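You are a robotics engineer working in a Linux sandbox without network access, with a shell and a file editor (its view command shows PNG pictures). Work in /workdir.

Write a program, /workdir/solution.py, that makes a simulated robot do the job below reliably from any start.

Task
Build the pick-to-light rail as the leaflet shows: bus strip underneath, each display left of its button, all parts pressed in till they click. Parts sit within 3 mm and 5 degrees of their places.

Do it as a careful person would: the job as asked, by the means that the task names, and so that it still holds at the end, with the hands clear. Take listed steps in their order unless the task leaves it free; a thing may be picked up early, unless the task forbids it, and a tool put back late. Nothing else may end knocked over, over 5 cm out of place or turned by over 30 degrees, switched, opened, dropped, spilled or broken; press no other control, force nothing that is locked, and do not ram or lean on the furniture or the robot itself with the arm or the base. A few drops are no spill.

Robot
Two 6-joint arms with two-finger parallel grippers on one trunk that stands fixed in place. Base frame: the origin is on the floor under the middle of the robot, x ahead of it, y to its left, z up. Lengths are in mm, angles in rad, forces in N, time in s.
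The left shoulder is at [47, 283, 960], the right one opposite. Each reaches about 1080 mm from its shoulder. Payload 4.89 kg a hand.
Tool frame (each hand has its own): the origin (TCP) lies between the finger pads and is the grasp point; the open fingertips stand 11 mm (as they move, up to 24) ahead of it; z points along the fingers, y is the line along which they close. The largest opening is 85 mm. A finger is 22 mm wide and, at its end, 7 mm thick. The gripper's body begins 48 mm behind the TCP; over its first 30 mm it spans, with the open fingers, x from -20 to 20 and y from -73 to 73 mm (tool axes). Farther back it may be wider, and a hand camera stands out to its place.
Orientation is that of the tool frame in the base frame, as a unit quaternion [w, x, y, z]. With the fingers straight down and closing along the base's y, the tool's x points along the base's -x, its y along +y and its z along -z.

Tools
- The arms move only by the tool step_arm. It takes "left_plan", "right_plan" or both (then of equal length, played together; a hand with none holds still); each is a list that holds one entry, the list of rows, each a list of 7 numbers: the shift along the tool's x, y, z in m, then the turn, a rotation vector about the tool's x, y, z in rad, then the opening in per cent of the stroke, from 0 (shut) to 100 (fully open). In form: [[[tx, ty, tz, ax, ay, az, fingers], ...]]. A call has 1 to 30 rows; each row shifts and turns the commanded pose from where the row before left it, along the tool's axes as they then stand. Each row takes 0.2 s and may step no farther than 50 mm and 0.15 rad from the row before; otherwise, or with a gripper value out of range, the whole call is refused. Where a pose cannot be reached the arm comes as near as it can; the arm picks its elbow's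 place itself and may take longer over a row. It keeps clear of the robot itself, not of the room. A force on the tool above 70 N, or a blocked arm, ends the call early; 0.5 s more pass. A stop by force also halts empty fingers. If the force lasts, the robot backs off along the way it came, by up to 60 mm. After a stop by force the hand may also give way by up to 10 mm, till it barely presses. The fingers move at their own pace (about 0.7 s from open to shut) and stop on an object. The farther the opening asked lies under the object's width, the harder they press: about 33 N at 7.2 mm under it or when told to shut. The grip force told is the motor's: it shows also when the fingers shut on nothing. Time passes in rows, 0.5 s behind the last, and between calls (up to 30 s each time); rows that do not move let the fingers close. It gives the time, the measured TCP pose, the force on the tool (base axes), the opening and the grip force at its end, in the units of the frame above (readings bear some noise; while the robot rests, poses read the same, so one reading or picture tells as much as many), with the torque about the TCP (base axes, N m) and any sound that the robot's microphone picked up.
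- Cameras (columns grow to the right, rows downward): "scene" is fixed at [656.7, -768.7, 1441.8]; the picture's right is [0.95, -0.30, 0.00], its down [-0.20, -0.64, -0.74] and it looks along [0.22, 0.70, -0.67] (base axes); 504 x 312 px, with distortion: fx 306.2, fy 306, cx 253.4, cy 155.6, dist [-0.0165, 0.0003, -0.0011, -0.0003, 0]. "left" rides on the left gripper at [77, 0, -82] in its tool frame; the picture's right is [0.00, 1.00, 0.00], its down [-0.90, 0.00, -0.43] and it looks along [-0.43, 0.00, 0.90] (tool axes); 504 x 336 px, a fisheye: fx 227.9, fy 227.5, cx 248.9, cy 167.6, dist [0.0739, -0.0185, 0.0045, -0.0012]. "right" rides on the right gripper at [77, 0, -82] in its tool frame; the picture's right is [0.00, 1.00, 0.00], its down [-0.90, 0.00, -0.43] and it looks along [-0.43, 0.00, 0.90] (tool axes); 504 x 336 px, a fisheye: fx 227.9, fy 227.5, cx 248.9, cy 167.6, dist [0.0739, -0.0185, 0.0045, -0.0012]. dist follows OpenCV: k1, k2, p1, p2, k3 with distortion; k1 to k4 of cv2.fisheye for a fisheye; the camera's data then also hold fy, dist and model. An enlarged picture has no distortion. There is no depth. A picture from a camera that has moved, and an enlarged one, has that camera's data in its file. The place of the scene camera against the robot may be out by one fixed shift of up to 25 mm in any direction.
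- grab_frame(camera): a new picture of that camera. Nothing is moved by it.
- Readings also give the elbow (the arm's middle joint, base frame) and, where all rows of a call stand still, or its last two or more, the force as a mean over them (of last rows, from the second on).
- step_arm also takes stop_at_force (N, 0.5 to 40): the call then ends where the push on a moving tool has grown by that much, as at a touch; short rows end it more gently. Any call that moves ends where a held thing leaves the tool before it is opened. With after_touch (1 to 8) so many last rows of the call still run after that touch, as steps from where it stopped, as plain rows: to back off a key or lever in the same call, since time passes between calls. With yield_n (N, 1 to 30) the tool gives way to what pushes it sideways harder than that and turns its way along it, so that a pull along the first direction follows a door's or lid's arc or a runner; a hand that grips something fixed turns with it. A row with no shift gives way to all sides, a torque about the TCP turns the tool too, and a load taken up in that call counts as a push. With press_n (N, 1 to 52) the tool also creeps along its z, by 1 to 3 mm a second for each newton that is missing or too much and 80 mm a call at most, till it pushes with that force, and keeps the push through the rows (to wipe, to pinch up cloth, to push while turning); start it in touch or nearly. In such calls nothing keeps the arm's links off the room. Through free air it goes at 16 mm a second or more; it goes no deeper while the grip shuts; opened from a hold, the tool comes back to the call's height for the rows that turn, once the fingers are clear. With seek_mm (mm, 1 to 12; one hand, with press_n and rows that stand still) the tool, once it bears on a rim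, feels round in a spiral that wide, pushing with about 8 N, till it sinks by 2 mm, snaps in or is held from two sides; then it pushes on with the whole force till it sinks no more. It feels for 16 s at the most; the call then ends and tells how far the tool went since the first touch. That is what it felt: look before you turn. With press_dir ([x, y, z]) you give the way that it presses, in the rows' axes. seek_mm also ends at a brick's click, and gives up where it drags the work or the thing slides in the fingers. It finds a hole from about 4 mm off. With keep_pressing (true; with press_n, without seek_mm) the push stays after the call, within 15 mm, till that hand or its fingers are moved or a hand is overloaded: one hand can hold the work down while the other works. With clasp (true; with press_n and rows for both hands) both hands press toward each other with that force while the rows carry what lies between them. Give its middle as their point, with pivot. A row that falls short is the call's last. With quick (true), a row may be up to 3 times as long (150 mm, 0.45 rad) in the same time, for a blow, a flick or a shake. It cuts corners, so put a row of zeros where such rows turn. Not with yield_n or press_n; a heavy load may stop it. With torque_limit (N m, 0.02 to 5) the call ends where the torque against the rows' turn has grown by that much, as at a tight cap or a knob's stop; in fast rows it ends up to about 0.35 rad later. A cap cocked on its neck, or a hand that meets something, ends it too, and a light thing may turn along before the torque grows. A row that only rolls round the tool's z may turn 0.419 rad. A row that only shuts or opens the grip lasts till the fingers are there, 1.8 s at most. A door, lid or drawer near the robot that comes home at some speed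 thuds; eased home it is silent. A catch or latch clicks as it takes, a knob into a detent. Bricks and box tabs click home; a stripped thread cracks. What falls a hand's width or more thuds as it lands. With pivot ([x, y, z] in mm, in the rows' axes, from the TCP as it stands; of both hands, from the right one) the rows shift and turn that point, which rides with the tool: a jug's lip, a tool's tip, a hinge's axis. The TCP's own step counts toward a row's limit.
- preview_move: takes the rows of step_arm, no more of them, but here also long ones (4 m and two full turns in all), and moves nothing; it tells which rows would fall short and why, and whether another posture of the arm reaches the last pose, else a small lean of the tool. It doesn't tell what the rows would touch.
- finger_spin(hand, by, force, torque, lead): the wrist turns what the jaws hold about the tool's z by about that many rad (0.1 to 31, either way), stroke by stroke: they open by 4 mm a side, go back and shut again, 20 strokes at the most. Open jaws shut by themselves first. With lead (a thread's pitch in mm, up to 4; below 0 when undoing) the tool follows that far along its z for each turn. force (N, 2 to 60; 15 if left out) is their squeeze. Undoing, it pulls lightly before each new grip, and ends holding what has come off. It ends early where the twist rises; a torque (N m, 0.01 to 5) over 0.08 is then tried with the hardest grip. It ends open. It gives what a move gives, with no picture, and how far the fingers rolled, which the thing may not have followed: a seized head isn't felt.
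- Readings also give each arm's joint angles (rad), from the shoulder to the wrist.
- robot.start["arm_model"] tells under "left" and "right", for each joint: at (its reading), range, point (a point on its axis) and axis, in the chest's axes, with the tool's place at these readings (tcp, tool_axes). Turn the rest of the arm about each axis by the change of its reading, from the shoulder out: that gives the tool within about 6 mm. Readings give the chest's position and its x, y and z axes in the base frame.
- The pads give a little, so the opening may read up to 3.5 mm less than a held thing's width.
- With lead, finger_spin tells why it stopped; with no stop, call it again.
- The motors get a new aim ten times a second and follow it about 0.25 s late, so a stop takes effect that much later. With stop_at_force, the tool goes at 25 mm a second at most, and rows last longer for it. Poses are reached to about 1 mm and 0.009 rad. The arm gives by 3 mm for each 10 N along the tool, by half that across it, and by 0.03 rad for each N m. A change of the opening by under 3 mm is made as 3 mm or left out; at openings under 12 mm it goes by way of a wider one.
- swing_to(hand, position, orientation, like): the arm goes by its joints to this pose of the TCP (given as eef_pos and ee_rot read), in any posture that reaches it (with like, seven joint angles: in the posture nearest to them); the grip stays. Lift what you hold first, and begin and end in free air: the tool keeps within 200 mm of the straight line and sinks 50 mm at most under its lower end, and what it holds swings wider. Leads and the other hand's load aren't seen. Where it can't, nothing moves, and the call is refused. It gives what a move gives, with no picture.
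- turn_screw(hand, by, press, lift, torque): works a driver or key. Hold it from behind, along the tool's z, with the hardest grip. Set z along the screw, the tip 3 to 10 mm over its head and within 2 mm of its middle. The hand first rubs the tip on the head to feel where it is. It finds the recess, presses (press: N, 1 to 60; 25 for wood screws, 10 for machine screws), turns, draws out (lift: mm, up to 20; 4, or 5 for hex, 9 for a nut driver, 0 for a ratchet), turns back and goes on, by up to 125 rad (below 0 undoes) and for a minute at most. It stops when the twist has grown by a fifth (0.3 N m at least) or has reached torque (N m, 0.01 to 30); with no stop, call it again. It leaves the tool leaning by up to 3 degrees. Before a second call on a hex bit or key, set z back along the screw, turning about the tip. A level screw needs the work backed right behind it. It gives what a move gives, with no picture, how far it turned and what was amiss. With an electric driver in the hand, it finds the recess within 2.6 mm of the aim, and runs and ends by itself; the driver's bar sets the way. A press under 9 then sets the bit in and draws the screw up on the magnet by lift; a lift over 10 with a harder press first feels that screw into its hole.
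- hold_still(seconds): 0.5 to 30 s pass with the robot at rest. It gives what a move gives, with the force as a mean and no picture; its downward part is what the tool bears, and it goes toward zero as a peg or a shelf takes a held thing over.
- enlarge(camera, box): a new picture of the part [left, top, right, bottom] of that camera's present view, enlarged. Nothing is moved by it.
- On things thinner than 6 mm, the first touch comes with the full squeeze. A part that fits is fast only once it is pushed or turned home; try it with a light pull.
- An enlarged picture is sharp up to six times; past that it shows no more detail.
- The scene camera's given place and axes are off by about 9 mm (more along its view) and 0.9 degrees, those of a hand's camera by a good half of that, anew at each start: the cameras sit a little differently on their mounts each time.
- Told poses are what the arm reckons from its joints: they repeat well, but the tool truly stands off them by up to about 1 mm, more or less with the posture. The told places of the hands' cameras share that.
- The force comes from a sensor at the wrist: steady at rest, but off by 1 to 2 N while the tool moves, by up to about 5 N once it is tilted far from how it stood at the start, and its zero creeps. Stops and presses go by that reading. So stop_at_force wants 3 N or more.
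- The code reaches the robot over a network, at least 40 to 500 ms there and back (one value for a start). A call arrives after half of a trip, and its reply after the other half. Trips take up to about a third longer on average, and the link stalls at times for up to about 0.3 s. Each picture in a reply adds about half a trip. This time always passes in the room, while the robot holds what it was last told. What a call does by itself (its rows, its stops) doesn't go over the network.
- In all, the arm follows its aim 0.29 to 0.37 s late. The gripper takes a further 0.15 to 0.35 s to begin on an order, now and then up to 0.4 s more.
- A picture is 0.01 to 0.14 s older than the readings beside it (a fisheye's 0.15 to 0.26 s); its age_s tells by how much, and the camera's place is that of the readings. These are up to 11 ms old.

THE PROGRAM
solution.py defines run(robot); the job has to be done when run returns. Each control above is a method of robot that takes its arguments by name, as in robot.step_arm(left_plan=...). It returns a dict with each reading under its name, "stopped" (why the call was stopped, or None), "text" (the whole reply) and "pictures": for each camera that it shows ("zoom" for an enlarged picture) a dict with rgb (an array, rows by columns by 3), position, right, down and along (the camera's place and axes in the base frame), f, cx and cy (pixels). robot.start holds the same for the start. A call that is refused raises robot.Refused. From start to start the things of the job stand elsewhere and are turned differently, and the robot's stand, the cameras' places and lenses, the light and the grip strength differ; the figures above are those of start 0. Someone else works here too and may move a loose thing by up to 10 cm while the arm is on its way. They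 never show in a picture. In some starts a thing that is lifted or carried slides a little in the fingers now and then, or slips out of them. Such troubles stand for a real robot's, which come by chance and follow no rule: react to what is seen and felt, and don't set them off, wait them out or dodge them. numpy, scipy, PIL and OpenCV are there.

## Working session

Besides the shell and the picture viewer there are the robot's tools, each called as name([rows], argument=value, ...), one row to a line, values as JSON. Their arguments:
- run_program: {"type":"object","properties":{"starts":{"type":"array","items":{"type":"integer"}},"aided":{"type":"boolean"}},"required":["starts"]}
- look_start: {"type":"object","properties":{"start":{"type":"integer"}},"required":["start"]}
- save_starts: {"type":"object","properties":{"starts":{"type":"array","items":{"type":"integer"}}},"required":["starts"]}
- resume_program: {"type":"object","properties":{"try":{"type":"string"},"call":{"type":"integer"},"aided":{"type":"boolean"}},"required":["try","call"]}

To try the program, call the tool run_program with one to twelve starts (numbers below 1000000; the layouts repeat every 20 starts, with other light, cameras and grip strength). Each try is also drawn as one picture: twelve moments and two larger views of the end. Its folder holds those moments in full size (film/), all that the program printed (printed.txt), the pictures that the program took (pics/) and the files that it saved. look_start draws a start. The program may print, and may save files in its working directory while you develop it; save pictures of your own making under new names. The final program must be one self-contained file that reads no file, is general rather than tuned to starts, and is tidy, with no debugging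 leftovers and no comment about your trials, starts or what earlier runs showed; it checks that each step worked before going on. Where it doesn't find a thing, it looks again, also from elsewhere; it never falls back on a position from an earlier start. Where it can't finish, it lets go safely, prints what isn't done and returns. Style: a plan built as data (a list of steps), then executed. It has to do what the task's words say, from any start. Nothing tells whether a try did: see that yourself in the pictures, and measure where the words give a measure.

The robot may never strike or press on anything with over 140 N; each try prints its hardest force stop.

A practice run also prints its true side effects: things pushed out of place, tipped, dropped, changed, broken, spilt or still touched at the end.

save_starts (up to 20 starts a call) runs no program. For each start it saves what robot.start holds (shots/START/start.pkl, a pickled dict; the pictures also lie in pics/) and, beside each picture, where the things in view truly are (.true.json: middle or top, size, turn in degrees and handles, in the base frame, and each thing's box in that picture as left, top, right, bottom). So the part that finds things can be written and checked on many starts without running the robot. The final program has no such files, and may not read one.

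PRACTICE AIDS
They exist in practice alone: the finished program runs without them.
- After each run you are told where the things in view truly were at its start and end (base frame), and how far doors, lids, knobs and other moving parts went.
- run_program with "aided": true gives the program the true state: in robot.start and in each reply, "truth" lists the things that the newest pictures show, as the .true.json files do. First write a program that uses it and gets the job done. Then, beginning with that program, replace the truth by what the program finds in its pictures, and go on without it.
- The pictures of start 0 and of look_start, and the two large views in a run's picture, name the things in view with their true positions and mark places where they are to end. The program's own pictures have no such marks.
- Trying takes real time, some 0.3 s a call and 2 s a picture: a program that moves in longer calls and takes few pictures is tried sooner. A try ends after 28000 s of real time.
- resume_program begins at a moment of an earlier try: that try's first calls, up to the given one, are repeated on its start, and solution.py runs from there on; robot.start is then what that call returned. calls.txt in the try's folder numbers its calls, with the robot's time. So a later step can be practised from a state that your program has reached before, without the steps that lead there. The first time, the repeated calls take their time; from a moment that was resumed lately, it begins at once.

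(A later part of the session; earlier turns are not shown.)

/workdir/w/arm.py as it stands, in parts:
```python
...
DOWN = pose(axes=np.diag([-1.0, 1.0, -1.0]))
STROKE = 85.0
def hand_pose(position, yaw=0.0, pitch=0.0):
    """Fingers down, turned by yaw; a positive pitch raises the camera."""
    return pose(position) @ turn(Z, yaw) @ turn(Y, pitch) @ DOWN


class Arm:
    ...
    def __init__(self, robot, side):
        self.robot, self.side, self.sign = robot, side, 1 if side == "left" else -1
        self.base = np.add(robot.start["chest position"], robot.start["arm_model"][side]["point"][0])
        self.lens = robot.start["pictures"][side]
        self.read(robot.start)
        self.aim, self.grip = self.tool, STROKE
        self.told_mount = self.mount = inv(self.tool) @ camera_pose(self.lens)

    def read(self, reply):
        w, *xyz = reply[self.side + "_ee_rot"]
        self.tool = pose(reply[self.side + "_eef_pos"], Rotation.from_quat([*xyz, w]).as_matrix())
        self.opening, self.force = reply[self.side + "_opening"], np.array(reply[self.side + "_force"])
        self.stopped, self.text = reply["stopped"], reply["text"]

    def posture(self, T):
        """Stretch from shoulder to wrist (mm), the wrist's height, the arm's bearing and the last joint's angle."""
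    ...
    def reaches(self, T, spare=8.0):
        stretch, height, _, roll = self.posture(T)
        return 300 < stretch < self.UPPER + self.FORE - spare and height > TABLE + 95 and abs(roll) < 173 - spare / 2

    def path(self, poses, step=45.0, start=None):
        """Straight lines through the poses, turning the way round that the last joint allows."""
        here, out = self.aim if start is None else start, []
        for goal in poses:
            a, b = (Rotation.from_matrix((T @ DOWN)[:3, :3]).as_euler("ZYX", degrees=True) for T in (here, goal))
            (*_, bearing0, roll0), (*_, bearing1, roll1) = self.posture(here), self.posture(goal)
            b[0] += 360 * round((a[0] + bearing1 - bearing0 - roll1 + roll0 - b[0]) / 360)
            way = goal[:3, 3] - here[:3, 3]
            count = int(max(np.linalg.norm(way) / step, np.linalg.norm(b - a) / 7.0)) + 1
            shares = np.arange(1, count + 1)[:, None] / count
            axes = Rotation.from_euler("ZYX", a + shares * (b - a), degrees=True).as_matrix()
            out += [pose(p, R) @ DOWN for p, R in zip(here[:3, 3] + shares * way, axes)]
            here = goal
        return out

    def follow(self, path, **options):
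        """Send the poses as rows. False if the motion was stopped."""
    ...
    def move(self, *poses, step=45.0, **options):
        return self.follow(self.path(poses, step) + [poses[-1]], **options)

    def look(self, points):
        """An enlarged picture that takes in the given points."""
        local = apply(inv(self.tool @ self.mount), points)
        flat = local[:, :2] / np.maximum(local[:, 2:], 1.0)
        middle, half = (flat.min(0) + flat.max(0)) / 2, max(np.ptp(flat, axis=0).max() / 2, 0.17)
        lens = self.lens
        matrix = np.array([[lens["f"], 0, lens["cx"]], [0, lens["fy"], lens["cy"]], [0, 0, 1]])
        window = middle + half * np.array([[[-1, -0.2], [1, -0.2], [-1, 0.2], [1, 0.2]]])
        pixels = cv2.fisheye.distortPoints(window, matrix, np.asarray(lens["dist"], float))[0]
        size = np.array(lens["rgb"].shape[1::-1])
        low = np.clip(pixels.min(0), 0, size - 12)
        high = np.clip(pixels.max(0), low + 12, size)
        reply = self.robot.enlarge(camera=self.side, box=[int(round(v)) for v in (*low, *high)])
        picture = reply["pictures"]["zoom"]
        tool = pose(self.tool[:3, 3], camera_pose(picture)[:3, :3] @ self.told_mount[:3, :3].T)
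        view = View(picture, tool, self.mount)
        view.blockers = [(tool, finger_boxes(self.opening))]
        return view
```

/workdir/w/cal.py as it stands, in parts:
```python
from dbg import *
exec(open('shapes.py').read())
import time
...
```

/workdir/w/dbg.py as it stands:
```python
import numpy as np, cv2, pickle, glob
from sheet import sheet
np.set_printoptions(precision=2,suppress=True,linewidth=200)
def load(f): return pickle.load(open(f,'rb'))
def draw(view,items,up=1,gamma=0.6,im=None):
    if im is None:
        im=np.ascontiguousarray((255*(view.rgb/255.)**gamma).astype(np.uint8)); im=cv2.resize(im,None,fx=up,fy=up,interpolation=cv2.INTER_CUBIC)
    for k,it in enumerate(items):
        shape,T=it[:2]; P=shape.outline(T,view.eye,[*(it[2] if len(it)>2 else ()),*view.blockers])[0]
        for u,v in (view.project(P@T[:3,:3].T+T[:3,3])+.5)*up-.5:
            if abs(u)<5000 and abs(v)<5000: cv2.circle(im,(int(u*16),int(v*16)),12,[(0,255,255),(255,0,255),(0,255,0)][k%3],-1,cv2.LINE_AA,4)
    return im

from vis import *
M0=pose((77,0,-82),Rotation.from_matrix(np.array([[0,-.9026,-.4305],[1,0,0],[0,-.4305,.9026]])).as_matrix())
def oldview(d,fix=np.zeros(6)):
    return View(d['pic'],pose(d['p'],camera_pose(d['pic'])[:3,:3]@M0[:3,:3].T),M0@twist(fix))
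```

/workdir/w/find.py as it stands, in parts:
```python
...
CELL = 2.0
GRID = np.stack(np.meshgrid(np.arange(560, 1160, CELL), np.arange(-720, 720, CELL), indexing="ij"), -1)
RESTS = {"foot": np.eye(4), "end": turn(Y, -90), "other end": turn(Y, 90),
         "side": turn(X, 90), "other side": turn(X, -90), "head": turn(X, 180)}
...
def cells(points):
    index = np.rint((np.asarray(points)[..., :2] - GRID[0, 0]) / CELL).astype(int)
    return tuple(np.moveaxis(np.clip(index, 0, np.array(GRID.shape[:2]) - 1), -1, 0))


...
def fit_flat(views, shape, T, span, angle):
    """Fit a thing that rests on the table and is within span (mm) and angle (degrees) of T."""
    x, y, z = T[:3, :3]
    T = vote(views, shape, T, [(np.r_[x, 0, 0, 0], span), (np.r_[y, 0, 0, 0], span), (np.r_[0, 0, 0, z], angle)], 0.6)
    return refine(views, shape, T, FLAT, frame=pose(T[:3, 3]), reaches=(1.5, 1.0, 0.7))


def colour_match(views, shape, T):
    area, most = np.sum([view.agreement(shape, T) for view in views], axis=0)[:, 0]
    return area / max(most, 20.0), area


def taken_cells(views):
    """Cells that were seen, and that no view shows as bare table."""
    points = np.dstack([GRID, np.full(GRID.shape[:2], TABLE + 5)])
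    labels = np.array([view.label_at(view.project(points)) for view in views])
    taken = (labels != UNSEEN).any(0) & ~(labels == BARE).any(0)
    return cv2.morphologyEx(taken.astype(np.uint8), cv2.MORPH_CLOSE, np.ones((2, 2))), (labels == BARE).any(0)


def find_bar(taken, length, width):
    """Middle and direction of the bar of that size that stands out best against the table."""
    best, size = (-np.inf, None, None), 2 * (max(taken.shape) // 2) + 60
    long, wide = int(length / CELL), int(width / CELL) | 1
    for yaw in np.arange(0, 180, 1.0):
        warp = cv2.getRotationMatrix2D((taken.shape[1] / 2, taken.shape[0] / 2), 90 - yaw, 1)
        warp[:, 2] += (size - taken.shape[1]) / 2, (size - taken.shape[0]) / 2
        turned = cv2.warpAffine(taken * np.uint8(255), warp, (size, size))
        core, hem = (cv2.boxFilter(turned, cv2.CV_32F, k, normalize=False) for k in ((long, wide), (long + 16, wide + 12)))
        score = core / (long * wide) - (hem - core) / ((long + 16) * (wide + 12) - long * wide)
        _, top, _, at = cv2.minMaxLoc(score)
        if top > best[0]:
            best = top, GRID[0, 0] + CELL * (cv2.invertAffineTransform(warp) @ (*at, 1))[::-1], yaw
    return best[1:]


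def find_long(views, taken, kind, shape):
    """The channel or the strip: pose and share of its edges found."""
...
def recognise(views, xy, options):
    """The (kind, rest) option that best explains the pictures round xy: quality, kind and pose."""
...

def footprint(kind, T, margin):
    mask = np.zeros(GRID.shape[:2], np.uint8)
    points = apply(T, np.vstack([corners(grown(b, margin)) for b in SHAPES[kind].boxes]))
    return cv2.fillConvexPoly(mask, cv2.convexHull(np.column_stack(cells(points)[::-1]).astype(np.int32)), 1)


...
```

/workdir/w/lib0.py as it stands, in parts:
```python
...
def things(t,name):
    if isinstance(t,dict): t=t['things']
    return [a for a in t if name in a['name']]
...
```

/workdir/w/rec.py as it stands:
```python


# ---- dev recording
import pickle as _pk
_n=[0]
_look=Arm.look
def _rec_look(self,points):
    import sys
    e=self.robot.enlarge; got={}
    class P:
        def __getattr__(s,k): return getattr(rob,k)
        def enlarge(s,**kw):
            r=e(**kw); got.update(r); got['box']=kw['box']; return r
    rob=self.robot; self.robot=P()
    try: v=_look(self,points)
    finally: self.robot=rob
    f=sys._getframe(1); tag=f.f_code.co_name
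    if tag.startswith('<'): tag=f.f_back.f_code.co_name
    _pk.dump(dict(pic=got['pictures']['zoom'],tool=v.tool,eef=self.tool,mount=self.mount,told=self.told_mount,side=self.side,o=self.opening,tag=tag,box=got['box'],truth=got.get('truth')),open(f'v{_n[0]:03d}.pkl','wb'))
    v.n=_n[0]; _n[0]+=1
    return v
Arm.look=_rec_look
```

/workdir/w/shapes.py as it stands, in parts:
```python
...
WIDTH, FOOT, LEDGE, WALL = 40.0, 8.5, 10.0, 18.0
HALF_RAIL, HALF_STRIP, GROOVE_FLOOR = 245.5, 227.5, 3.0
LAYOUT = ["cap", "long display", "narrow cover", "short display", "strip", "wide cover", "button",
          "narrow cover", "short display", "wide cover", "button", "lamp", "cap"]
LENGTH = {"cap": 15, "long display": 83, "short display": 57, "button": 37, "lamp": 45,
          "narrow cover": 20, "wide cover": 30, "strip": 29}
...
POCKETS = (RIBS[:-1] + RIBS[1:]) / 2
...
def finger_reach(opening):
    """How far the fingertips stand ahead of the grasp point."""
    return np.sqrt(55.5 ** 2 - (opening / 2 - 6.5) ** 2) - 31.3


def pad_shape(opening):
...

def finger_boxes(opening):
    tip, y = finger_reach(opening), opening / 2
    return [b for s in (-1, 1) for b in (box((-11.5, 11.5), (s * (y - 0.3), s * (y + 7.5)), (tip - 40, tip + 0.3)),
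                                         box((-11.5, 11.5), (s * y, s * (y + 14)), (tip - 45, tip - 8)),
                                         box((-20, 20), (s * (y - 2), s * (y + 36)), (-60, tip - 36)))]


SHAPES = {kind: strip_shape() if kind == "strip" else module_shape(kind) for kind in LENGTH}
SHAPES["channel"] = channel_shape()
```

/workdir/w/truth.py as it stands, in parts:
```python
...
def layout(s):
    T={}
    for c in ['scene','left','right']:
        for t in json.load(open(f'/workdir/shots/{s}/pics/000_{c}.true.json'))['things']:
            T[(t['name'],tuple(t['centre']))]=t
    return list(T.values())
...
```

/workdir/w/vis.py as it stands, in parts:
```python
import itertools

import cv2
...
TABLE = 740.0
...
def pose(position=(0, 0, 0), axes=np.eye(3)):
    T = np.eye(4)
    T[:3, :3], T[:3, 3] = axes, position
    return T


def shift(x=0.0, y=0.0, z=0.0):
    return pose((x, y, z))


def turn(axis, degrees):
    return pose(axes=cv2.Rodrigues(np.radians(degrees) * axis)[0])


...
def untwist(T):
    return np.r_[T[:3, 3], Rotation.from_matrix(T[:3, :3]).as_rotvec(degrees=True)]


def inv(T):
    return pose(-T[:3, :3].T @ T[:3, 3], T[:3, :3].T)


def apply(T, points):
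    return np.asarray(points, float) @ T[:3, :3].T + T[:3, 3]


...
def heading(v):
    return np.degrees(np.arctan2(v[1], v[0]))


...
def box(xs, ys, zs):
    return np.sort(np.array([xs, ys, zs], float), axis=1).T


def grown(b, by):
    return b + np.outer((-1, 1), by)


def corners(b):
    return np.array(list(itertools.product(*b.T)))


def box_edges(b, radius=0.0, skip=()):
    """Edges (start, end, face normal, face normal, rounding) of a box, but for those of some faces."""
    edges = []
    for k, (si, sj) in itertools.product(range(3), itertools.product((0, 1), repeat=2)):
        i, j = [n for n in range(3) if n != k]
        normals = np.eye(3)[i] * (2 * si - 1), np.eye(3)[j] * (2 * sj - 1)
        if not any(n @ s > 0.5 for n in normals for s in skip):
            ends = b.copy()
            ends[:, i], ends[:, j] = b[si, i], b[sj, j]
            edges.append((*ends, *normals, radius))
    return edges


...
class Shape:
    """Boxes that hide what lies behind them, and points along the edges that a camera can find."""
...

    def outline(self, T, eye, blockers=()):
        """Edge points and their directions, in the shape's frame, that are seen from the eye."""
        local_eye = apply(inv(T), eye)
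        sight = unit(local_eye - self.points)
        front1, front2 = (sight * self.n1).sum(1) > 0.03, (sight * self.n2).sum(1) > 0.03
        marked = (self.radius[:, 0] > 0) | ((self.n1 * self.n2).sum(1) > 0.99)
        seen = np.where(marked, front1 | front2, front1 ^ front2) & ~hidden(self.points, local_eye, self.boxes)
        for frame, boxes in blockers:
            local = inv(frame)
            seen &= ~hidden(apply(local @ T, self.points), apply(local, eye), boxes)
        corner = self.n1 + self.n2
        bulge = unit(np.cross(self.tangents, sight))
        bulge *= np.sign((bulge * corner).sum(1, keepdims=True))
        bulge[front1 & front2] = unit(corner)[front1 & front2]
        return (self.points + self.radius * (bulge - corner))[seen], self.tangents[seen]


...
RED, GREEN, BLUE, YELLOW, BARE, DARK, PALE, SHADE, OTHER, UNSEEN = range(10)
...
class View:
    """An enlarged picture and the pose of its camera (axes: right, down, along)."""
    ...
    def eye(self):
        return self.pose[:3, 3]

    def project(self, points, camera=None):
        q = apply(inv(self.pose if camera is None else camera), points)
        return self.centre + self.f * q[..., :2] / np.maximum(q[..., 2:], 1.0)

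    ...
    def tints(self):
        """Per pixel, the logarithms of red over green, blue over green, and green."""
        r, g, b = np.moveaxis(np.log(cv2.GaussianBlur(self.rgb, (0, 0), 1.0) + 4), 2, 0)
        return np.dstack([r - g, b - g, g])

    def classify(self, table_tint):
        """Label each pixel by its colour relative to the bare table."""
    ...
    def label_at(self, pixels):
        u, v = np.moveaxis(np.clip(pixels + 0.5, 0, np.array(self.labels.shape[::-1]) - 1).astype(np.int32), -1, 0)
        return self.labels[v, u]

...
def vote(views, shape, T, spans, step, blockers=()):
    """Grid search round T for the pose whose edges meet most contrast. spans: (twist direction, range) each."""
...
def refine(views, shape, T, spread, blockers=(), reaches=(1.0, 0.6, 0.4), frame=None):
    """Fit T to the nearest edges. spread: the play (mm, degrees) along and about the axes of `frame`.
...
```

View /workdir/w/a.png

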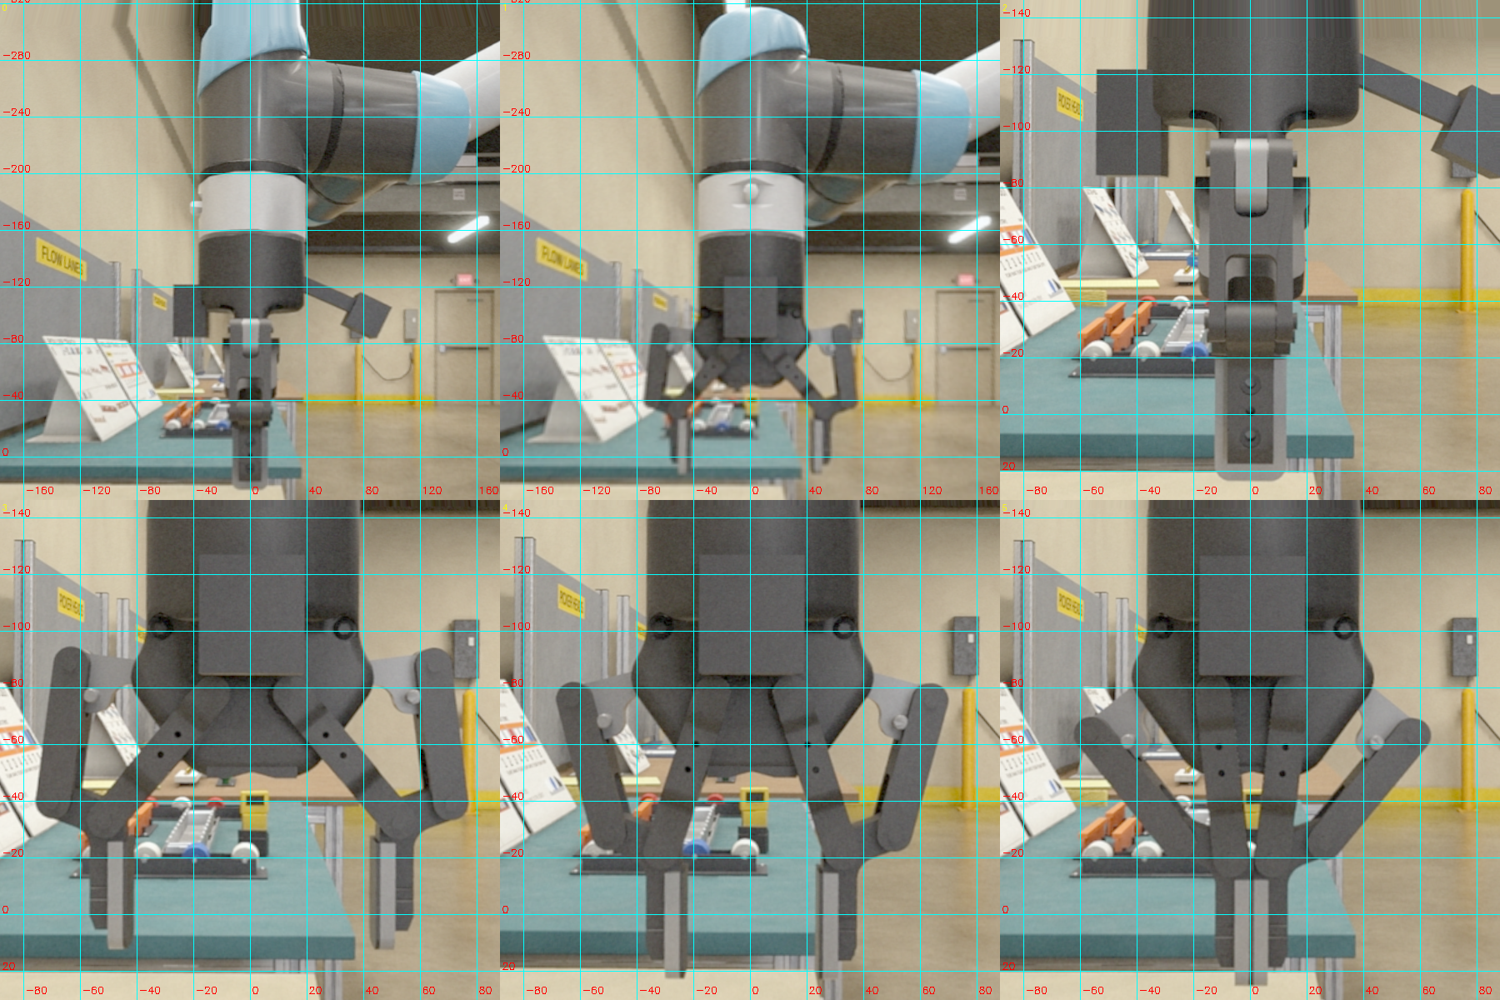

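```bash
cd /workdir/w; python - <<'E'
s=open('shapes.py').read()
a=s.index('def finger_boxes'); b=s.index('SHAPES = {')
s=s[:a]+'''def finger_boxes(opening):
    tip, y = finger_reach(opening), opening / 2
    return [b for s in (-1, 1) for b in (box((-11.2, 11.2), (s * y, s * (y + 6.8)), (tip - 38, tip)),
                                         box((-8, 8), (s * (y + 6), s * (y + 13.8)), (tip - 45, tip - 7)),
                                         box((-17, 17), (s * (y - 2), s * (y + 33)), (-80, tip - 38)))]


@functools.cache
def hand_points(opening):
    """Points all over the hand, in the tool frame."""
    links = 63 + opening / 7
    body = [box((-20, 20), (-links, links), (-100, -48)), box((-38, 38), (-38, 38), (-290, -100)),
            box((-55, 100), (-20, 20), (-127, -83))]
    return np.vstack([surface(b, 3) for b in finger_boxes(opening)] + [surface(grown(b, 4), 9) for b in body])


'''+s[b:]
open('shapes.py','w').write(s)
v=open('vis.py').read()
v=v.replace("import itertools\n","import functools\nimport itertools\nfrom dataclasses import dataclass\n")
v=v.replace('''def box_edges(''','''def surface(b, spacing):
    points = np.array(list(itertools.product(*[np.linspace(low, high, int((high - low) / spacing) + 2) for low, high in b.T])))
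    return points[((points == b[0]) | (points == b[1])).any(1)]


def box_edges(''',1)
open('vis.py','w').write(v)

f=open('find.py').read()
a=f.index('def taken_cells'); b=f.index('def find_bar')
f=f[:a]+'''def map_table(views):
    """The cells of the table top, and those of them that no view shows as bare."""
    points = np.dstack([GRID, np.full(GRID.shape[:2], TABLE + 5)])
    bare = np.any([view.label_at(view.project(points)) == BARE for view in views], axis=0).astype(np.uint8)
    _, patches, sizes, _ = cv2.connectedComponentsWithStats(cv2.erode(bare, np.ones((5, 5))), connectivity=4)
    widest = patches == 1 + sizes[1:, cv2.CC_STAT_AREA].argmax()
    top = cv2.fillConvexPoly(np.zeros_like(bare), cv2.convexHull(cv2.findNonZero(widest.astype(np.uint8))), 1)
    return top, cv2.morphologyEx(top & ~bare, cv2.MORPH_CLOSE, np.ones((2, 2)))


'''+f[b:]
a=f.index('def footprint')
f=f[:a]+'''def outline_cells(T, b):
    return cv2.convexHull(np.column_stack(cells(apply(T, corners(b)))[::-1]).astype(np.int32))


def erase(taken, kind, T):
    for b in SHAPES[kind].boxes:
        cv2.fillConvexPoly(taken, outline_cells(T, grown(b, 8)), 0)


def find_modules(views, taken):
    """Recognise the module-sized patches of taken cells, and erase them. Gives (quality, kind, pose) each."""
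    kinds = [kind for kind in LENGTH if kind != "strip"]
    usual = [(kind, "foot") for kind in kinds] + [("cap", "end")]
    tumbled = [option for option in itertools.product(kinds, RESTS) if option not in usual]
    found, tried = [], np.zeros(taken.shape, bool)
    while True:
        depth = cv2.distanceTransform(taken, cv2.DIST_L2, 5) * CELL
        peaks = (depth >= cv2.dilate(depth, np.ones((13, 13)))) & (depth > 5) & (depth < 32) & ~tried
        if not peaks.any():
            return sorted(found, key=lambda fit: -fit[0])
        peak = np.unravel_index(np.argmax(peaks * depth), depth.shape)
        _, patches = cv2.connectedComponents((depth > 0.7 * depth[peak]).astype(np.uint8))
        patch = patches == patches[peak]
        tried |= patch
        if np.ptp(GRID[patch], axis=0).max() < 100:
            fit = recognise(views, GRID[patch].mean(0), usual)
            if fit[0] < 0.4:
                fit = max(fit, recognise(views, GRID[patch].mean(0), tumbled), key=lambda f: f[0])
            log("found", fit[1], fit[0], fit[2])  #dev
            if fit[0] > 0.3:
                found.append(fit)
                erase(taken, *fit[1:])
'''
open('find.py','w').write(f)

r=open('arm.py').read()
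r=r.replace("int(max(np.linalg.norm(way) / step, np.linalg.norm(b - a) / 7.0)) + 1","int(max(np.linalg.norm(way), 6.5 * np.linalg.norm(b - a)) / step) + 1")
r=r.replace("axes)]\n            here = goal","axes)] + [goal]\n            here = goal")
r=r.replace("self.path(poses, step) + [poses[-1]]","self.path(poses, step)")
r=r.replace("        self.told_mount = self.mount","        self.table_tint = None\n        self.told_mount = self.mount")
r=r.replace('''        view.blockers = [(tool, finger_boxes(self.opening))]
        return view
''','''        view.blockers = [(tool, [grown(b, 0.4) for b in finger_boxes(self.opening)])]
        return view

    def calibrate(self):
        """Find where the camera really sits from a picture of the open fingers. Gives the share of edges found."""
        self.mount = self.told_mount
        view = self.look(apply(self.tool, corners(box((-11, 11), (-54, 54), (-26, 12)))))
        view.blockers = []
        pads, fits = pad_shape(self.opening), []
        for offset in itertools.product((-8, 0, 8), (-6, 6), range(-18, 19, 3)):
            T = vote([view], pads, view.tool @ shift(*offset), [(np.eye(6)[k], (5, 7, 2)[k]) for k in range(3)], 0.7)
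            fits.append(refine([view], pads, T, [3, 3, 5, 0.5, 0.5, 0.5], frame=view.pose, reaches=(1.5, 0.8, 0.4)))
        T, share = max(fits, key=lambda fit: fit[1])
        self.mount = inv(T) @ view.pose
        return share
''')
open('arm.py','w').write(r)
E
cat > plan.py <<'E'


# ---------------------------------------------------------------- what is where, and how to move it

HOVER = 38.0
PITCHES = (0, 10, -10, 20, -20, 30, -30, 38, -38, 45, -45, 52, -52)


@dataclass(eq=False)
class Part:
    kind: str
    pose: np.ndarray


@dataclass
class Move:
    """One pick and place: the tool's pose at the pick, and the part's pose at the end."""
    arm: Arm
    width: float
    opening: int
    grasp: np.ndarray
    target: np.ndarray
    final: bool = False


def raised(T, by):
    return shift(z=by) @ T


def seat(slot):
    """Pose of a seated part in the channel's frame."""
    return shift(z=GROOVE_FLOOR) if LAYOUT[slot] == "strip" else shift(POCKETS[slot], 0, LEDGE)


@functools.cache
def body_points(kind):
    return np.vstack([surface(b, 5) for b in SHAPES[kind].boxes])


def turns_to_upright(T):
    return round(1 - T[2, 2])


def grasps(kind, T):
    """Ways to hold a resting part: (closing axis in the part's frame, width, pitch, tool pose)."""
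    head = grown(SHAPES[kind].boxes[0], 0.25)
    lowest = max(apply(T, corners(head))[:, 2].min() + (7.5 if kind == "strip" else 1.8), TABLE + 2.5)
    for pitch, axis, side in itertools.product(PITCHES, (1, 0, 2), (1, -1)):
        width, middle = np.ptp(head[:, axis]), head.mean(0)
        if axis == 2:
            width = max(b[1, 2] for b in SHAPES[kind].boxes)
            middle[2] = width / 2
        if abs(T[2, axis]) < 0.2 and width < 70:
            tool = hand_pose(apply(T, middle), heading(side * T[:3, axis]) - 90, pitch)
            tool = tool @ shift(z=6 - finger_reach(width - 2))
            heel = apply(tool, [(x, 0, finger_reach(width - 2) - 3) for x in (-8, 8)])[:, 2].min() - 3
            yield axis, width, pitch, raised(tool, lowest - heel)


class World:
    """The channel, the parts seated in it, the loose parts and the other things on the table."""

    def __init__(self, arms):
        self.arms, self.channel, self.seated, self.loose = arms, None, [], []
        self.table_top = self.others = None

    def rail(self):
        """The channel and the parts seated in it, as one shape."""
        return Shape.joined([(SHAPES["channel"], np.eye(4))] + [(SHAPES[LAYOUT[slot]], seat(slot)) for slot in self.seated])

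    def heights(self, without=None):
        """How high things reach over each cell, with a margin round loose things."""
        blocks = [(self.channel, grown(b, (0, -2, 0))) for b in self.rail().boxes]
        blocks += [(self.channel, box((-HALF_RAIL, HALF_RAIL), (-20, 20), (0, WALL - 1)))]
        blocks += [(part.pose, grown(b, 2)) for part in self.loose if part is not without for b in SHAPES[part.kind].boxes]
        heights = np.zeros_like(self.others)
        for T, b in sorted(blocks, key=lambda block: apply(block[0], corners(block[1]))[:, 2].max()):
            cv2.fillConvexPoly(heights, outline_cells(T, b), apply(T, corners(b))[:, 2].max())
        return np.maximum(heights, self.others)

    def free_spots(self, heights):
        """Well spread places on the table with room round them, the best first."""
        room = cv2.distanceTransform(self.table_top & (heights <= TABLE), cv2.DIST_L2, 5) * CELL
        far = np.max([np.linalg.norm(GRID - arm.base[:2], axis=2) for arm in self.arms], axis=0)
        merit = np.where(room > 28, np.minimum(room, 60) - 0.15 * np.maximum(far, 800), -np.inf)
        spots = []
        while len(spots) < 24 and np.isfinite(merit.max()):
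            spots.append(GRID.reshape(-1, 2)[merit.argmax()])
            merit[np.linalg.norm(GRID - spots[-1], axis=2) < 45] = -np.inf
        return spots


def overlap(heights, points):
    """How far the points would have to rise to clear everything under them."""
    return (heights[cells(points)] - points[:, 2]).max()


class Planner:
    """Finds the picks and places that take one part to its seat."""

    def __init__(self, world, part, slot):
        self.world, self.kind, self.slot = world, part.kind, slot
        self.heights = world.heights(without=part)
        self.spots = world.free_spots(self.heights)

    def fits(self, arm, tool, opening):
        return (arm.reaches(tool) and arm.reaches(raised(tool, HOVER))
                and overlap(self.heights, apply(tool, hand_points(opening))) < 0)

    def opening(self, arm, tool, width):
        """The opening with which the hand gets round the part, or None."""
        return next((int(width + play) for play in (14, 8) if self.fits(arm, tool, int(width + play))), None)

    def insertions(self, T):
        if turns_to_upright(T):
            return
        strip, place = self.kind == "strip", self.world.channel @ seat(self.slot)
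        outward = np.sign(POCKETS[self.slot]) * place[:3, 0]
        flips = (0,) if strip or "display" in self.kind else (0, 180)
        moves = []
        for (axis, width, pitch, tool), flip, arm in itertools.product(grasps(self.kind, T), flips, self.world.arms):
            if axis == (0 if strip else 1) and abs(pitch) <= 30:
                target = place @ turn(Z, flip)
                end = pose(outward * (4.5 if self.kind == "cap" else 0)) @ target @ inv(T) @ tool
                tool = T @ inv(target) @ end
                opening = self.fits(arm, end, int(width + 6)) and self.opening(arm, tool, width)
                if opening:
                    view_of_rail = self.kind == "cap" and end[:3, 0] @ outward > 0
                    swing = abs(arm.posture(end)[3] - arm.posture(tool)[3])
                    cost = abs(pitch) + (pitch < 0) + 5 * view_of_rail + swing / 60 + arm.posture(end)[0] / 200
                    moves.append((cost, Move(arm, width, opening, tool, target, True)))
        yield from (move for _, move in sorted(moves, key=lambda entry: entry[0]))

    def relays(self, T):
        """Moves to a free spot on the table; those that turn the part towards upright come first."""
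        holds = [(arm, axis, width, pitch, tool, opening)
                 for (axis, width, pitch, tool), arm in itertools.product(grasps(self.kind, T), self.world.arms)
                 if (opening := self.opening(arm, tool, width))]
        middle = apply(T, body_points(self.kind)).mean(0)
        for tipping, spot in itertools.product((True, False) if turns_to_upright(T) else (False,), self.spots):
            for (arm, axis, width, pitch, tool, opening), yaw in itertools.product(holds, (0, 45, -45, 90, -90, 135, -135, 180)):
                if tipping and not 38 <= abs(pitch) <= 52:
                    continue
                tipped = turn(Z, yaw) @ turn(tool[:3, 1], -90 * np.sign(pitch) * tipping) @ pose(-middle) @ T
                if tipping and tipped[2, 2] < T[2, 2] + (0.5 if self.kind != "long display" else -0.5):
                    continue
                target = shift(*spot, TABLE + 0.25 - apply(tipped, body_points(self.kind))[:, 2].min()) @ tipped
                if (self.fits(arm, target @ inv(T) @ tool, int(width + 8))
                        and overlap(self.heights, apply(raised(target, 1), body_points(self.kind))) < 0):
                    yield Move(arm, width, opening, tool, target)
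                    break

    def search(self, T, relays):
        """The first of the moves that seat the part with so many stops on the table, or None."""
        if not relays:
            return next(self.insertions(T), None)
        if turns_to_upright(T) <= relays:
            return next((move for move in itertools.islice(self.relays(T), 30) if self.search(move.target, relays - 1)), None)

    def next_move(self, T):
        return next(filter(None, (self.search(T, relays) for relays in range(3 + (turns_to_upright(T) > 0)))), None)
E
python - <<'E'
v=open('/workdir/w/vis.py').read()
v=v.replace('''    def outline(self''','''    @classmethod
    def joined(cls, pieces):
        """One shape from (shape, pose) pieces that are shifted but not turned."""
        whole = cls.__new__(cls)
        whole.boxes = [b + T[:3, 3] for shape, T in pieces for b in shape.boxes]
        whole.points = np.vstack([apply(T, shape.points) for shape, T in pieces])
        for name in ("tangents", "n1", "n2", "radius"):
            setattr(whole, name, np.vstack([getattr(shape, name) for shape, _ in pieces]))
        return whole

    def outline(self''',1)
open('/workdir/w/vis.py','w').write(v)
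E
cat > job.py <<'E'


# ---------------------------------------------------------------- doing the job

class Setback(Exception):
    """A step did not go as expected; it is tried again after a fresh look at the table."""


def window(middle, half):
    return corners(box(*[(m - half, m + half) for m in middle[:2]], (middle[2], middle[2])))


class Job:
    def __init__(self, robot):
        self.robot = robot
        self.arms = [Arm(robot, side) for side in ("left", "right")]
        self.world = World(self.arms)
        self.active = None

    # ---- moving about

    def park(self, arm):
        home = hand_pose((480, 560 * arm.sign, 1040))
        if self.world.others is None:
            arm.move(home)
        elif np.abs(arm.aim - home).max() > 5:
            self.travel(arm, home)

    def use(self, arm):
        for other in self.arms:
            if other is not arm:
                self.park(other)

    def travel(self, arm, goal, load=None):
        """Go to the goal, low but clear of everything; `load` is the held part with its pose in the hand."""
        part, points = None, hand_points(int(max(arm.grip, arm.opening)))
        if load:
            part, points = load[0], np.vstack([points, apply(load[1], body_points(load[0].kind))])
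        heights, start = self.world.heights(without=part), arm.aim

        def drawn_in(T, limit):
            out = np.array([min(T[0, 3], limit), T[1, 3]]) - arm.base[:2]
            xy = arm.base[:2] + out * min(1, 830 / np.linalg.norm(out))
            return hand_pose((*xy, T[2, 3]), heading(T[:3, 1]) - 90)

        routes = [[goal]] + [[drawn_in(start, x), drawn_in(goal, x), goal] for x in (860, 760, 680, 620)]
        for ceiling, route in itertools.product((110, 400), routes):
            level = max(T[2, 3] + overlap(heights, apply(T, points)) for T in arm.path(route, 10)) + 12
            way = [raised(T, max(level - T[2, 3], 0)) for T in [start, *route]]
            if level < TABLE + ceiling and all(arm.reaches(T, 0) for T in arm.path(way)[2:]):
                way = way[level <= start[2, 3]:] + [goal] * bool(level > goal[2, 3])
                log("travel", arm.side, len(route), level - TABLE)  #dev
                if not arm.move(*way):
                    raise Setback(f"the arm was stopped on its way: {arm.stopped}")
                return
        raise Setback("there is no clear way for the arm")

    def set_grip(self, arm, opening):
        arm.grip = opening
        arm.follow([arm.aim] * 2)

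    # ---- looking

    def survey(self):
        """Look over the whole table with both hands and work out what lies where."""
        world, views = self.world, []
        for arm in self.arms:
            self.use(arm)
            arm.grip, mine = STROKE, []
            for y in (550, 330, 110):
                station = hand_pose((820, y * arm.sign, 1040), -90 * arm.sign)
                arm.move(station) if world.others is None else self.travel(arm, station)
                if not arm.calibrated:
                    arm.calibrated = arm.calibrate() > 0.9
                mine += [arm.look(window((x, y * arm.sign, TABLE), 160)) for x in (730, 940)]
            arm.table_tint = np.median([view.tints()[::8, ::8] for view in mine], axis=(0, 1, 2))[:2]
            for view in mine:
                view.pose = view.tool @ arm.mount
                view.classify(arm.table_tint)
            views += mine
        world.table_top, taken = map_table(views)
        world.channel, share = find_long(views, taken, "channel", world.rail())
        log("channel", world.channel, share)  #dev
        if share < 0.5:
            raise Setback("the channel was not found")
        cv2.fillConvexPoly(taken, outline_cells(world.channel, box((-252, 252), (-28, 28), (0, 0))), 0)
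        world.loose = []
        if LAYOUT.index("strip") not in world.seated:
            T, share = find_long(views, taken, "strip", SHAPES["strip"])
            log("strip", T, share)  #dev
            if share > 0.5:
                world.loose.append(Part("strip", T))
                erase(taken, "strip", T)
        world.loose += [Part(kind, T) for _, kind, T in find_modules(views, taken)]
        others = cv2.dilate(cv2.morphologyEx(taken, cv2.MORPH_OPEN, np.ones((5, 5))), np.ones((5, 5)))
        world.others = (TABLE + 250.0 * others).astype(np.float32)

    def look_at(self, arm, points):
        view = arm.look(points)
        view.classify(arm.table_tint)
        return view

    def see_in_hand(self, arm, part, held):
        """The held part's pose in the tool frame, measured from its expected pose."""
        shape = SHAPES[part.kind]
        view = self.look_at(arm, apply(arm.tool @ held, corners(grown(shape.boxes[0], 9))))
        T = view.tool @ held
        axes = held[:3, :3]
        slides = [(np.r_[axes[0], 0, 0, 0], 5), (np.r_[axes[2], 0, 0, 0], 5), (np.r_[0, 0, 0, axes[1]], 6)]
        T = vote([view], shape, T, slides, 0.5)
        T, share = refine([view], shape, T, [3, 1, 3, 1, 4, 1], frame=pose(apply(T, shape.boxes[0].mean(0)), view.tool[:3, :3]))
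        log("in hand", part.kind, share, untwist(inv(view.tool) @ T @ inv(held))); show(view, (shape, T))  #dev
        if share < 0.5:
            raise Setback(f"the {part.kind} was not seen in the hand")
        return inv(view.tool) @ T

    # ---- handling

    def pick(self, part, move):
        """Grip the part. Gives its pose in the tool frame."""
        arm, shape = move.arm, SHAPES[part.kind]
        self.use(arm)
        arm.grip = move.opening
        self.travel(arm, raised(move.grasp, HOVER))
        view = self.look_at(arm, window(apply(part.pose, shape.boxes[0].mean(0)), 58))
        T, _ = fit_flat([view], shape, part.pose, 5, 3)
        T, share = refine([view], shape, T, [2, 2, 1, 0.4, 0.4, 2], frame=pose(apply(T, shape.boxes[0].mean(0))))
        match = colour_match([view], shape, T)[0]
        log("pick", part.kind, arm.side, share, match, untwist(inv(part.pose) @ T)); show(view, (shape, T))  #dev
        if share < 0.5 or match < 0.4:
            raise Setback(f"the {part.kind} is no longer where it was")
        grasp, part.pose = T @ inv(part.pose) @ move.grasp, T
        arm.move(raised(grasp, 26), step=15)
        if not arm.move(grasp, step=5, stop_at_force=8):
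            raise Setback(f"the fingers met something beside the {part.kind}")
        self.set_grip(arm, 0)
        log("gripped", arm.opening, arm.force, untwist(inv(grasp) @ arm.tool))  #dev
        if not -5 < arm.opening - move.width < 2:
            raise Setback(f"the {part.kind} was not gripped")
        held = inv(arm.tool) @ T
        held[1, 3] -= apply(held, shape.boxes[0].mean(0))[1]
        return held

    def set_down(self, part, move, held):
        arm = move.arm
        self.travel(arm, raised(move.target @ inv(held), 20), (part, held))
        held = self.see_in_hand(arm, part, held)
        end = move.target @ inv(held)
        arm.move(raised(end, 8), step=10)
        arm.move(raised(end, -1.5), step=2, stop_at_force=4)
        log("set down", arm.stopped, untwist(inv(move.target) @ arm.tool @ held))  #dev
        part.pose = move.target
        self.let_go(arm, move.width + 8)

    def let_go(self, arm, opening):
        self.set_grip(arm, opening)
        arm.move(raised(arm.aim, 30), step=15)

    def insert(self, part, move, held, slot):
        arm, world = move.arm, self.world
        in_rail = inv(world.channel) @ move.target
        self.travel(arm, raised(move.target @ inv(held), 28), (part, held))
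        held = self.see_in_hand(arm, part, held)
        middle = apply(world.channel, (POCKETS[slot], 0, LEDGE))
        view = arm.look(window(middle, 75 if part.kind != "strip" else 250))
        view.blockers.append((view.tool @ held, [grown(b, 1) for b in SHAPES[part.kind].boxes]))
        rail = world.rail()
        T = vote([view], rail, world.channel, [(np.eye(6)[0], 4), (np.eye(6)[1], 4)], 0.4)
        T, share = refine([view], rail, T, [2, 2, 1, 0.3, 0.3, 0.5], frame=pose(middle, T[:3, :3]))
        log("rail", share, untwist(inv(world.channel) @ T)); show(view, (rail, T))  #dev
        if share < 0.4:
            raise Setback("the channel is no longer where it was")
        end = T @ in_rail @ inv(held)
        arm.move(raised(end, 16), step=10)
        log("above", untwist(inv(T @ in_rail) @ arm.tool @ held))  #dev
        arm.move(raised(end, -2), step=2, stop_at_force=5)
        log("touch", arm.stopped, arm.force, untwist(inv(T @ in_rail) @ arm.tool @ held), arm.text)  #dev
        arm.follow([arm.aim] * 10, press_n=25, press_dir=(-arm.aim[2, :3]).tolist())
        log("press", arm.stopped, arm.force, untwist(inv(T @ in_rail) @ arm.tool @ held), arm.text)  #dev
        self.let_go(arm, move.width + 6)
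        view = arm.look(window(middle, 60))
        P, share = refine([view], SHAPES[part.kind], T @ in_rail, [2, 2, 3, 3, 3, 3], reaches=(2, 1, .5))
        log("seated", share, untwist(inv(T @ in_rail) @ P)); show(view, (SHAPES[part.kind], P), (rail, T))  #dev
        world.loose.remove(part)
        world.seated.append(slot)

    def fit(self, slot):
        """Take the part for this slot to its seat, by way of the table where it takes another grip."""
        world, kind = self.world, LAYOUT[slot]
        place = apply(world.channel, (POCKETS[slot], 0, 0))
        parts = sorted((p for p in world.loose if p.kind == kind), key=lambda p: np.linalg.norm(p.pose[:3, 3] - place))
        if not parts:
            raise Setback(f"no {kind} was found")
        part = parts[0]
        while slot not in world.seated:
            move = Planner(world, part, slot).next_move(part.pose)
            if not move:
                raise Setback(f"the {kind} cannot be reached")
            log("move", kind, slot, move.arm.side, move.final, move.opening, move.grasp, move.target)  #dev
            held = self.pick(part, move)
            self.insert(part, move, held, slot) if move.final else self.set_down(part, move, held)


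ORDER = ["strip", "long display", "short display", "lamp", "button", "cap", "wide cover", "narrow cover"]


def run(robot):
    job = Job(robot)
    job.survey()
    for kind in ORDER:
        for slot, k in enumerate(LAYOUT):
            if k == kind:
                job.fit(slot)
    for arm in job.arms:
        job.park(arm)
E
sed -i 's/self.table_tint = None/self.table_tint, self.calibrated = None, False/' arm.py
cat >> rec.py <<'E'
_clock=[0]
_read=Arm.read
def _rec_read(self,reply):
    _clock[0]=reply.get('clock',0); _read(self,reply)
Arm.read=_rec_read
def _fmt(a):
    if isinstance(a,np.ndarray) and a.shape==(4,4):
        e=Rotation.from_matrix(a[:3,:3] if a[2,2]>-0.3 else (a@DOWN)[:3,:3]); 
        import warnings
        with warnings.catch_warnings():
            warnings.simplefilter('ignore'); e=e.as_euler('ZYX',degrees=True)
        return '<%.1f %.1f %.1f|%.1f %.1f %.1f>'%(*a[:3,3],*e)
    if isinstance(a,np.ndarray): return '['+' '.join('%.2f'%x for x in a.ravel())+']'
    if isinstance(a,(float,np.floating)): return '%.2f'%a
    return str(a)
def log(*a):
    with open('log.txt','a') as f: f.write('%6.1f v%03d '%(_clock[0],_n[0]-1)+' '.join(map(_fmt,a))+'\n')
def show(view,*items):
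    im=np.ascontiguousarray((255*(view.rgb/255.)**0.7).astype(np.uint8))
    for k,(shape,T) in enumerate(items):
        P=shape.outline(T,view.eye,view.blockers)[0]
        for u,v in view.project(apply(T,P)):
            if abs(u)<5000 and abs(v)<5000: cv2.circle(im,(int(u*16),int(v*16)),12,[(0,255,255),(255,0,255),(0,255,0)][k%3],-1,cv2.LINE_AA,4)
    cv2.imwrite(f'o{view.n:03d}.jpg',im[...,::-1])
E
cat > build.sh <<'E'
#!/bin/bash
cd /workdir/w
if [ "$1" = final ]; then cat vis.py shapes.py arm.py find.py plan.py job.py | grep -v '#dev' > ../solution.py
else cat vis.py shapes.py arm.py rec.py find.py plan.py job.py $1 > ../solution.py; fi
python -m py_compile ../solution.py && wc -l ../solution.py; rm -rf ../__pycache__
E
chmod +x build.sh; ./build.sh
cat > lib.py <<'E'
from dbg import *
import time
for _f in ('shapes.py','arm.py','rec.py','find.py','plan.py','job.py'): exec(open('/workdir/w/'+_f).read())
from truth import layout,start
VERB=[False]
def log(*a):
    if VERB[0]: print(*map(_fmt,a))
def show(*a): pass
KN={'rail end cap':'cap','long display module':'long display','short display module':'short display','button module':'button','bay lamp':'lamp','narrow blank cover':'narrow cover','wide blank cover':'wide cover','bus strip':'strip','light rail channel':'channel'}
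def mkview(d,mount=None):
    v=View(d['pic'],d['tool'],d['mount'] if mount is None else mount); v.blockers=[(d['tool'],[grown(b,.4) for b in finger_boxes(d['o'])])]; return v
def tpose(t):
    T=pose((*t['centre'][:2],740))@turn(Z,t['yaw'])
    if 'cap' in t['name']: T=T@shift(0,0,7.5)@turn(Y,-90)@shift(0,0,-11.4)
    return T
class FakeRobot:
    def __init__(s,n): s.start=start(n)
E
cat > tplan.py <<'E'
from lib import *
import sys
M=load('mounts.pkl')
for s in map(int,sys.argv[1:]):
    job=Job(FakeRobot(s)); w=job.world
    w.loose=[Part(KN[t['name']],tpose(t)) for t in layout(s) if 'channel' not in t['name']]
    w.channel=[tpose(t) for t in layout(s) if 'channel' in t['name']][0]
    if s<12:
        D=[load(f) for f in sorted(glob.glob(f'../runs/010_start{s}/v*.pkl'))]; V=[]
        for side in('left','right'):
            W=[mkview(d,M[s,side]) for i,d in enumerate(D) if d['side']==side and i not in(4,11)]
            tint=np.median([v.tints()[::8,::8] for v in W],axis=(0,1,2))[:2]
            for v in W: v.classify(tint)
            V+=W
        w.table_top,taken=map_table(V)
        cv2.fillConvexPoly(taken, outline_cells(w.channel, box((-252, 252), (-28, 28), (0, 0))), 0)
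        for p in w.loose: erase(taken,p.kind,p.pose)
        others = cv2.dilate(cv2.morphologyEx(taken, cv2.MORPH_OPEN, np.ones((5, 5))), np.ones((5, 5)))
    else:
        w.table_top=(GRID[...,0]>620).astype(np.uint8); others=0*w.table_top
    w.others=(TABLE+250.*others).astype(np.float32)
    t0=time.time(); out=[]
    for kind in ORDER:
      for slot,k in enumerate(LAYOUT):
        if k!=kind: continue
        place=apply(w.channel,(POCKETS[slot],0,0))
        part=min((p for p in w.loose if p.kind==kind),key=lambda p:np.linalg.norm(p.pose[:3,3]-place)); txt=kind[:5]+':'
        for it in range(5):
            m=Planner(w,part,slot).next_move(part.pose)
            if not m: txt+='FAIL'+str(part.pose[:2,3].round()); break
            p=np.degrees(np.arcsin(m.grasp[2,0]))
            txt+=f"{m.arm.side[0].upper()}{p:.0f}"+('' if m.opening-m.width>10 else 'n')+('' if m.final else '>')
            part.pose=m.target
            if m.final: break
        w.loose.remove(part); w.seated.append(slot); out.append(txt)
    print(s,' '.join(out),round(time.time()-t0,1),flush=True)
E
timeout 550 python tplan.py 0 1 2 3 4 5 12 13 14 15 > o1.txt 2>&1 & timeout 550 python tplan.py 6 7 8 9 10 11 16 17 18 19 > o2.txt 2>&1; wait; cat o1.txt o2.txt
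```

```text
1106 ../solution.py
0 strip:L0 long :R20 short:L0 short:R0 lamp:L0>R0 butto:R38>R0 butto:R0 cap:L0>L-38>L0 cap:R-38>R0 wide :R-10 wide :L30 narro:L20 narro:L10 2.7
1 strip:L0 long :R10 short:R0 short:R0 lamp:L0>R0 butto:R0 butto:L30 cap:L0>R45>L0 cap:R45>R0 wide :L0 wide :R0 narro:L0 narro:R0 2.6
2 strip:L0 long :L20 short:L0 short:L0 lamp:L30 butto:R0 butto:L20 cap:L-38>L-0 cap:R20>R45>R-0 wide :R0 wide :L10 narro:L0 narro:R0 2.3
3 strip:L0 long :L0 short:L0 short:R-10 lamp:R0 butto:L0 butto:L0 cap:L-10>R45>L-0 cap:L0>R45>L0 wide :L-10 wide :L0 narro:L0 narro:L0 2.6
4 strip:R0 long :R10 short:L0 short:R0 lamp:L-10>R0 butto:R0 butto:R0 cap:L0>R45>L0 cap:L-38>R0 wide :L10 wide :R0 narro:L0 narro:R0 2.5
5 strip:L0 long :R10 short:L0 short:R0 lamp:L30 butto:R0 butto:L20 cap:L30n>R-38>L-0 cap:R45>R0 wide :R0 wide :L10 narro:FAIL[1064.   81.] narro:R-10 2.4
12 strip:L0 long :L-20 short:L0 short:L0 lamp:L10 butto:L10 butto:L0 cap:L-38>L-0 cap:R0>L-38>R0 wide :L-10>L0 wide :R20 narro:L0 narro:R-20>L0 2.7
13 strip:L0 long :R10 short:R0 short:L20>R0 lamp:R0 butto:R0 butto:L30 cap:L10>L45>L-0 cap:R20>R45>R-0 wide :L20 wide :R0 narro:L0 narro:R0 2.7
14 strip:L0 long :R0>L0 short:L-10 short:L0 lamp:L0 butto:L0 butto:R0 cap:L-38>L-0 cap:R-38>R-0 wide :L0 wide :L-30>L0 narro:L0 narro:L0 2.4
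15 strip:L0 long :R0 short:R10 short:L0 lamp:L0 butto:L10 butto:L10 cap:R0>L45>R-0 cap:L-38>L-0 wide :R-10 wide :L0 narro:R0 narro:L0 2.4
6 strip:L0 long :R0>L0 short:L0 short:R0 lamp:R0 butto:L0 butto:R0 cap:L10>R-38>L0 cap:R20>L-38>R0 wide :R0 wide :L20 narro:R10 narro:L0 2.9
7 strip:L0 long :L-30 short:L0 short:L0 lamp:L0 butto:L0 butto:R20 cap:L-38>L-0 cap:R-38>R-0 wide :L0 wide :L0 narro:L-20>L0 narro:L-20 2.3
8 strip:L0 long :L20 short:L0 short:R-10 lamp:L20 butto:R0 butto:L10 cap:L-38>L0 cap:L-38>R0 wide :L-20 wide :L30 narro:L-10>L0 narro:R0 2.2
9 strip:L0 long :R0>L0 short:L-10 short:R-10>R0 lamp:R-10 butto:L0 butto:R0 cap:L-10>R45>L-0 cap:L-38>R-0 wide :L-10 wide :R0 narro:L0 narro:L0 2.5
10 strip:L0 long :L20 short:L0 short:R-10n>L0 lamp:L0 butto:L0 butto:R0 cap:L10>R-38>L0 cap:R-38>R-0 wide :L0 wide :L0 narro:L0 narro:L0 2.5
11 strip:L0 long :R0>L0 short:L0 short:R0 lamp:L30 butto:L0 butto:R-20 cap:L0>L-38>L-0 cap:L-38>R0 wide :R-20 wide :R0 narro:L-20>L0 narro:R0 2.5
16 strip:R0 long :R10 short:L10 short:R0 lamp:R30 butto:L30 butto:R0 cap:L-38>L0 cap:R-38>R0 wide :R0 wide :R30 narro:L0 narro:R0 2.0
17 strip:L0 long :R0>L0 short:L0 short:L0 lamp:L-20 butto:L-30 butto:L10 cap:L45>L-0 cap:L-38>R0 wide :L20 wide :L0 narro:L0 narro:R10 2.2
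18 strip:L0 long :L0 short:L0 short:R-10 lamp:R0 butto:L0 butto:R0 cap:L45>L0 cap:R-38>R0 wide :R10 wide :R0 narro:L0 narro:L-30 2.1
19 strip:L0 long :R0>L0 short:L0 short:R0 lamp:R0 butto:R10 butto:L10 cap:L20>R-38>L-0 cap:L-38>R-0 wide :L0 wide :R0 narro:R30 narro:R30 2.4
```

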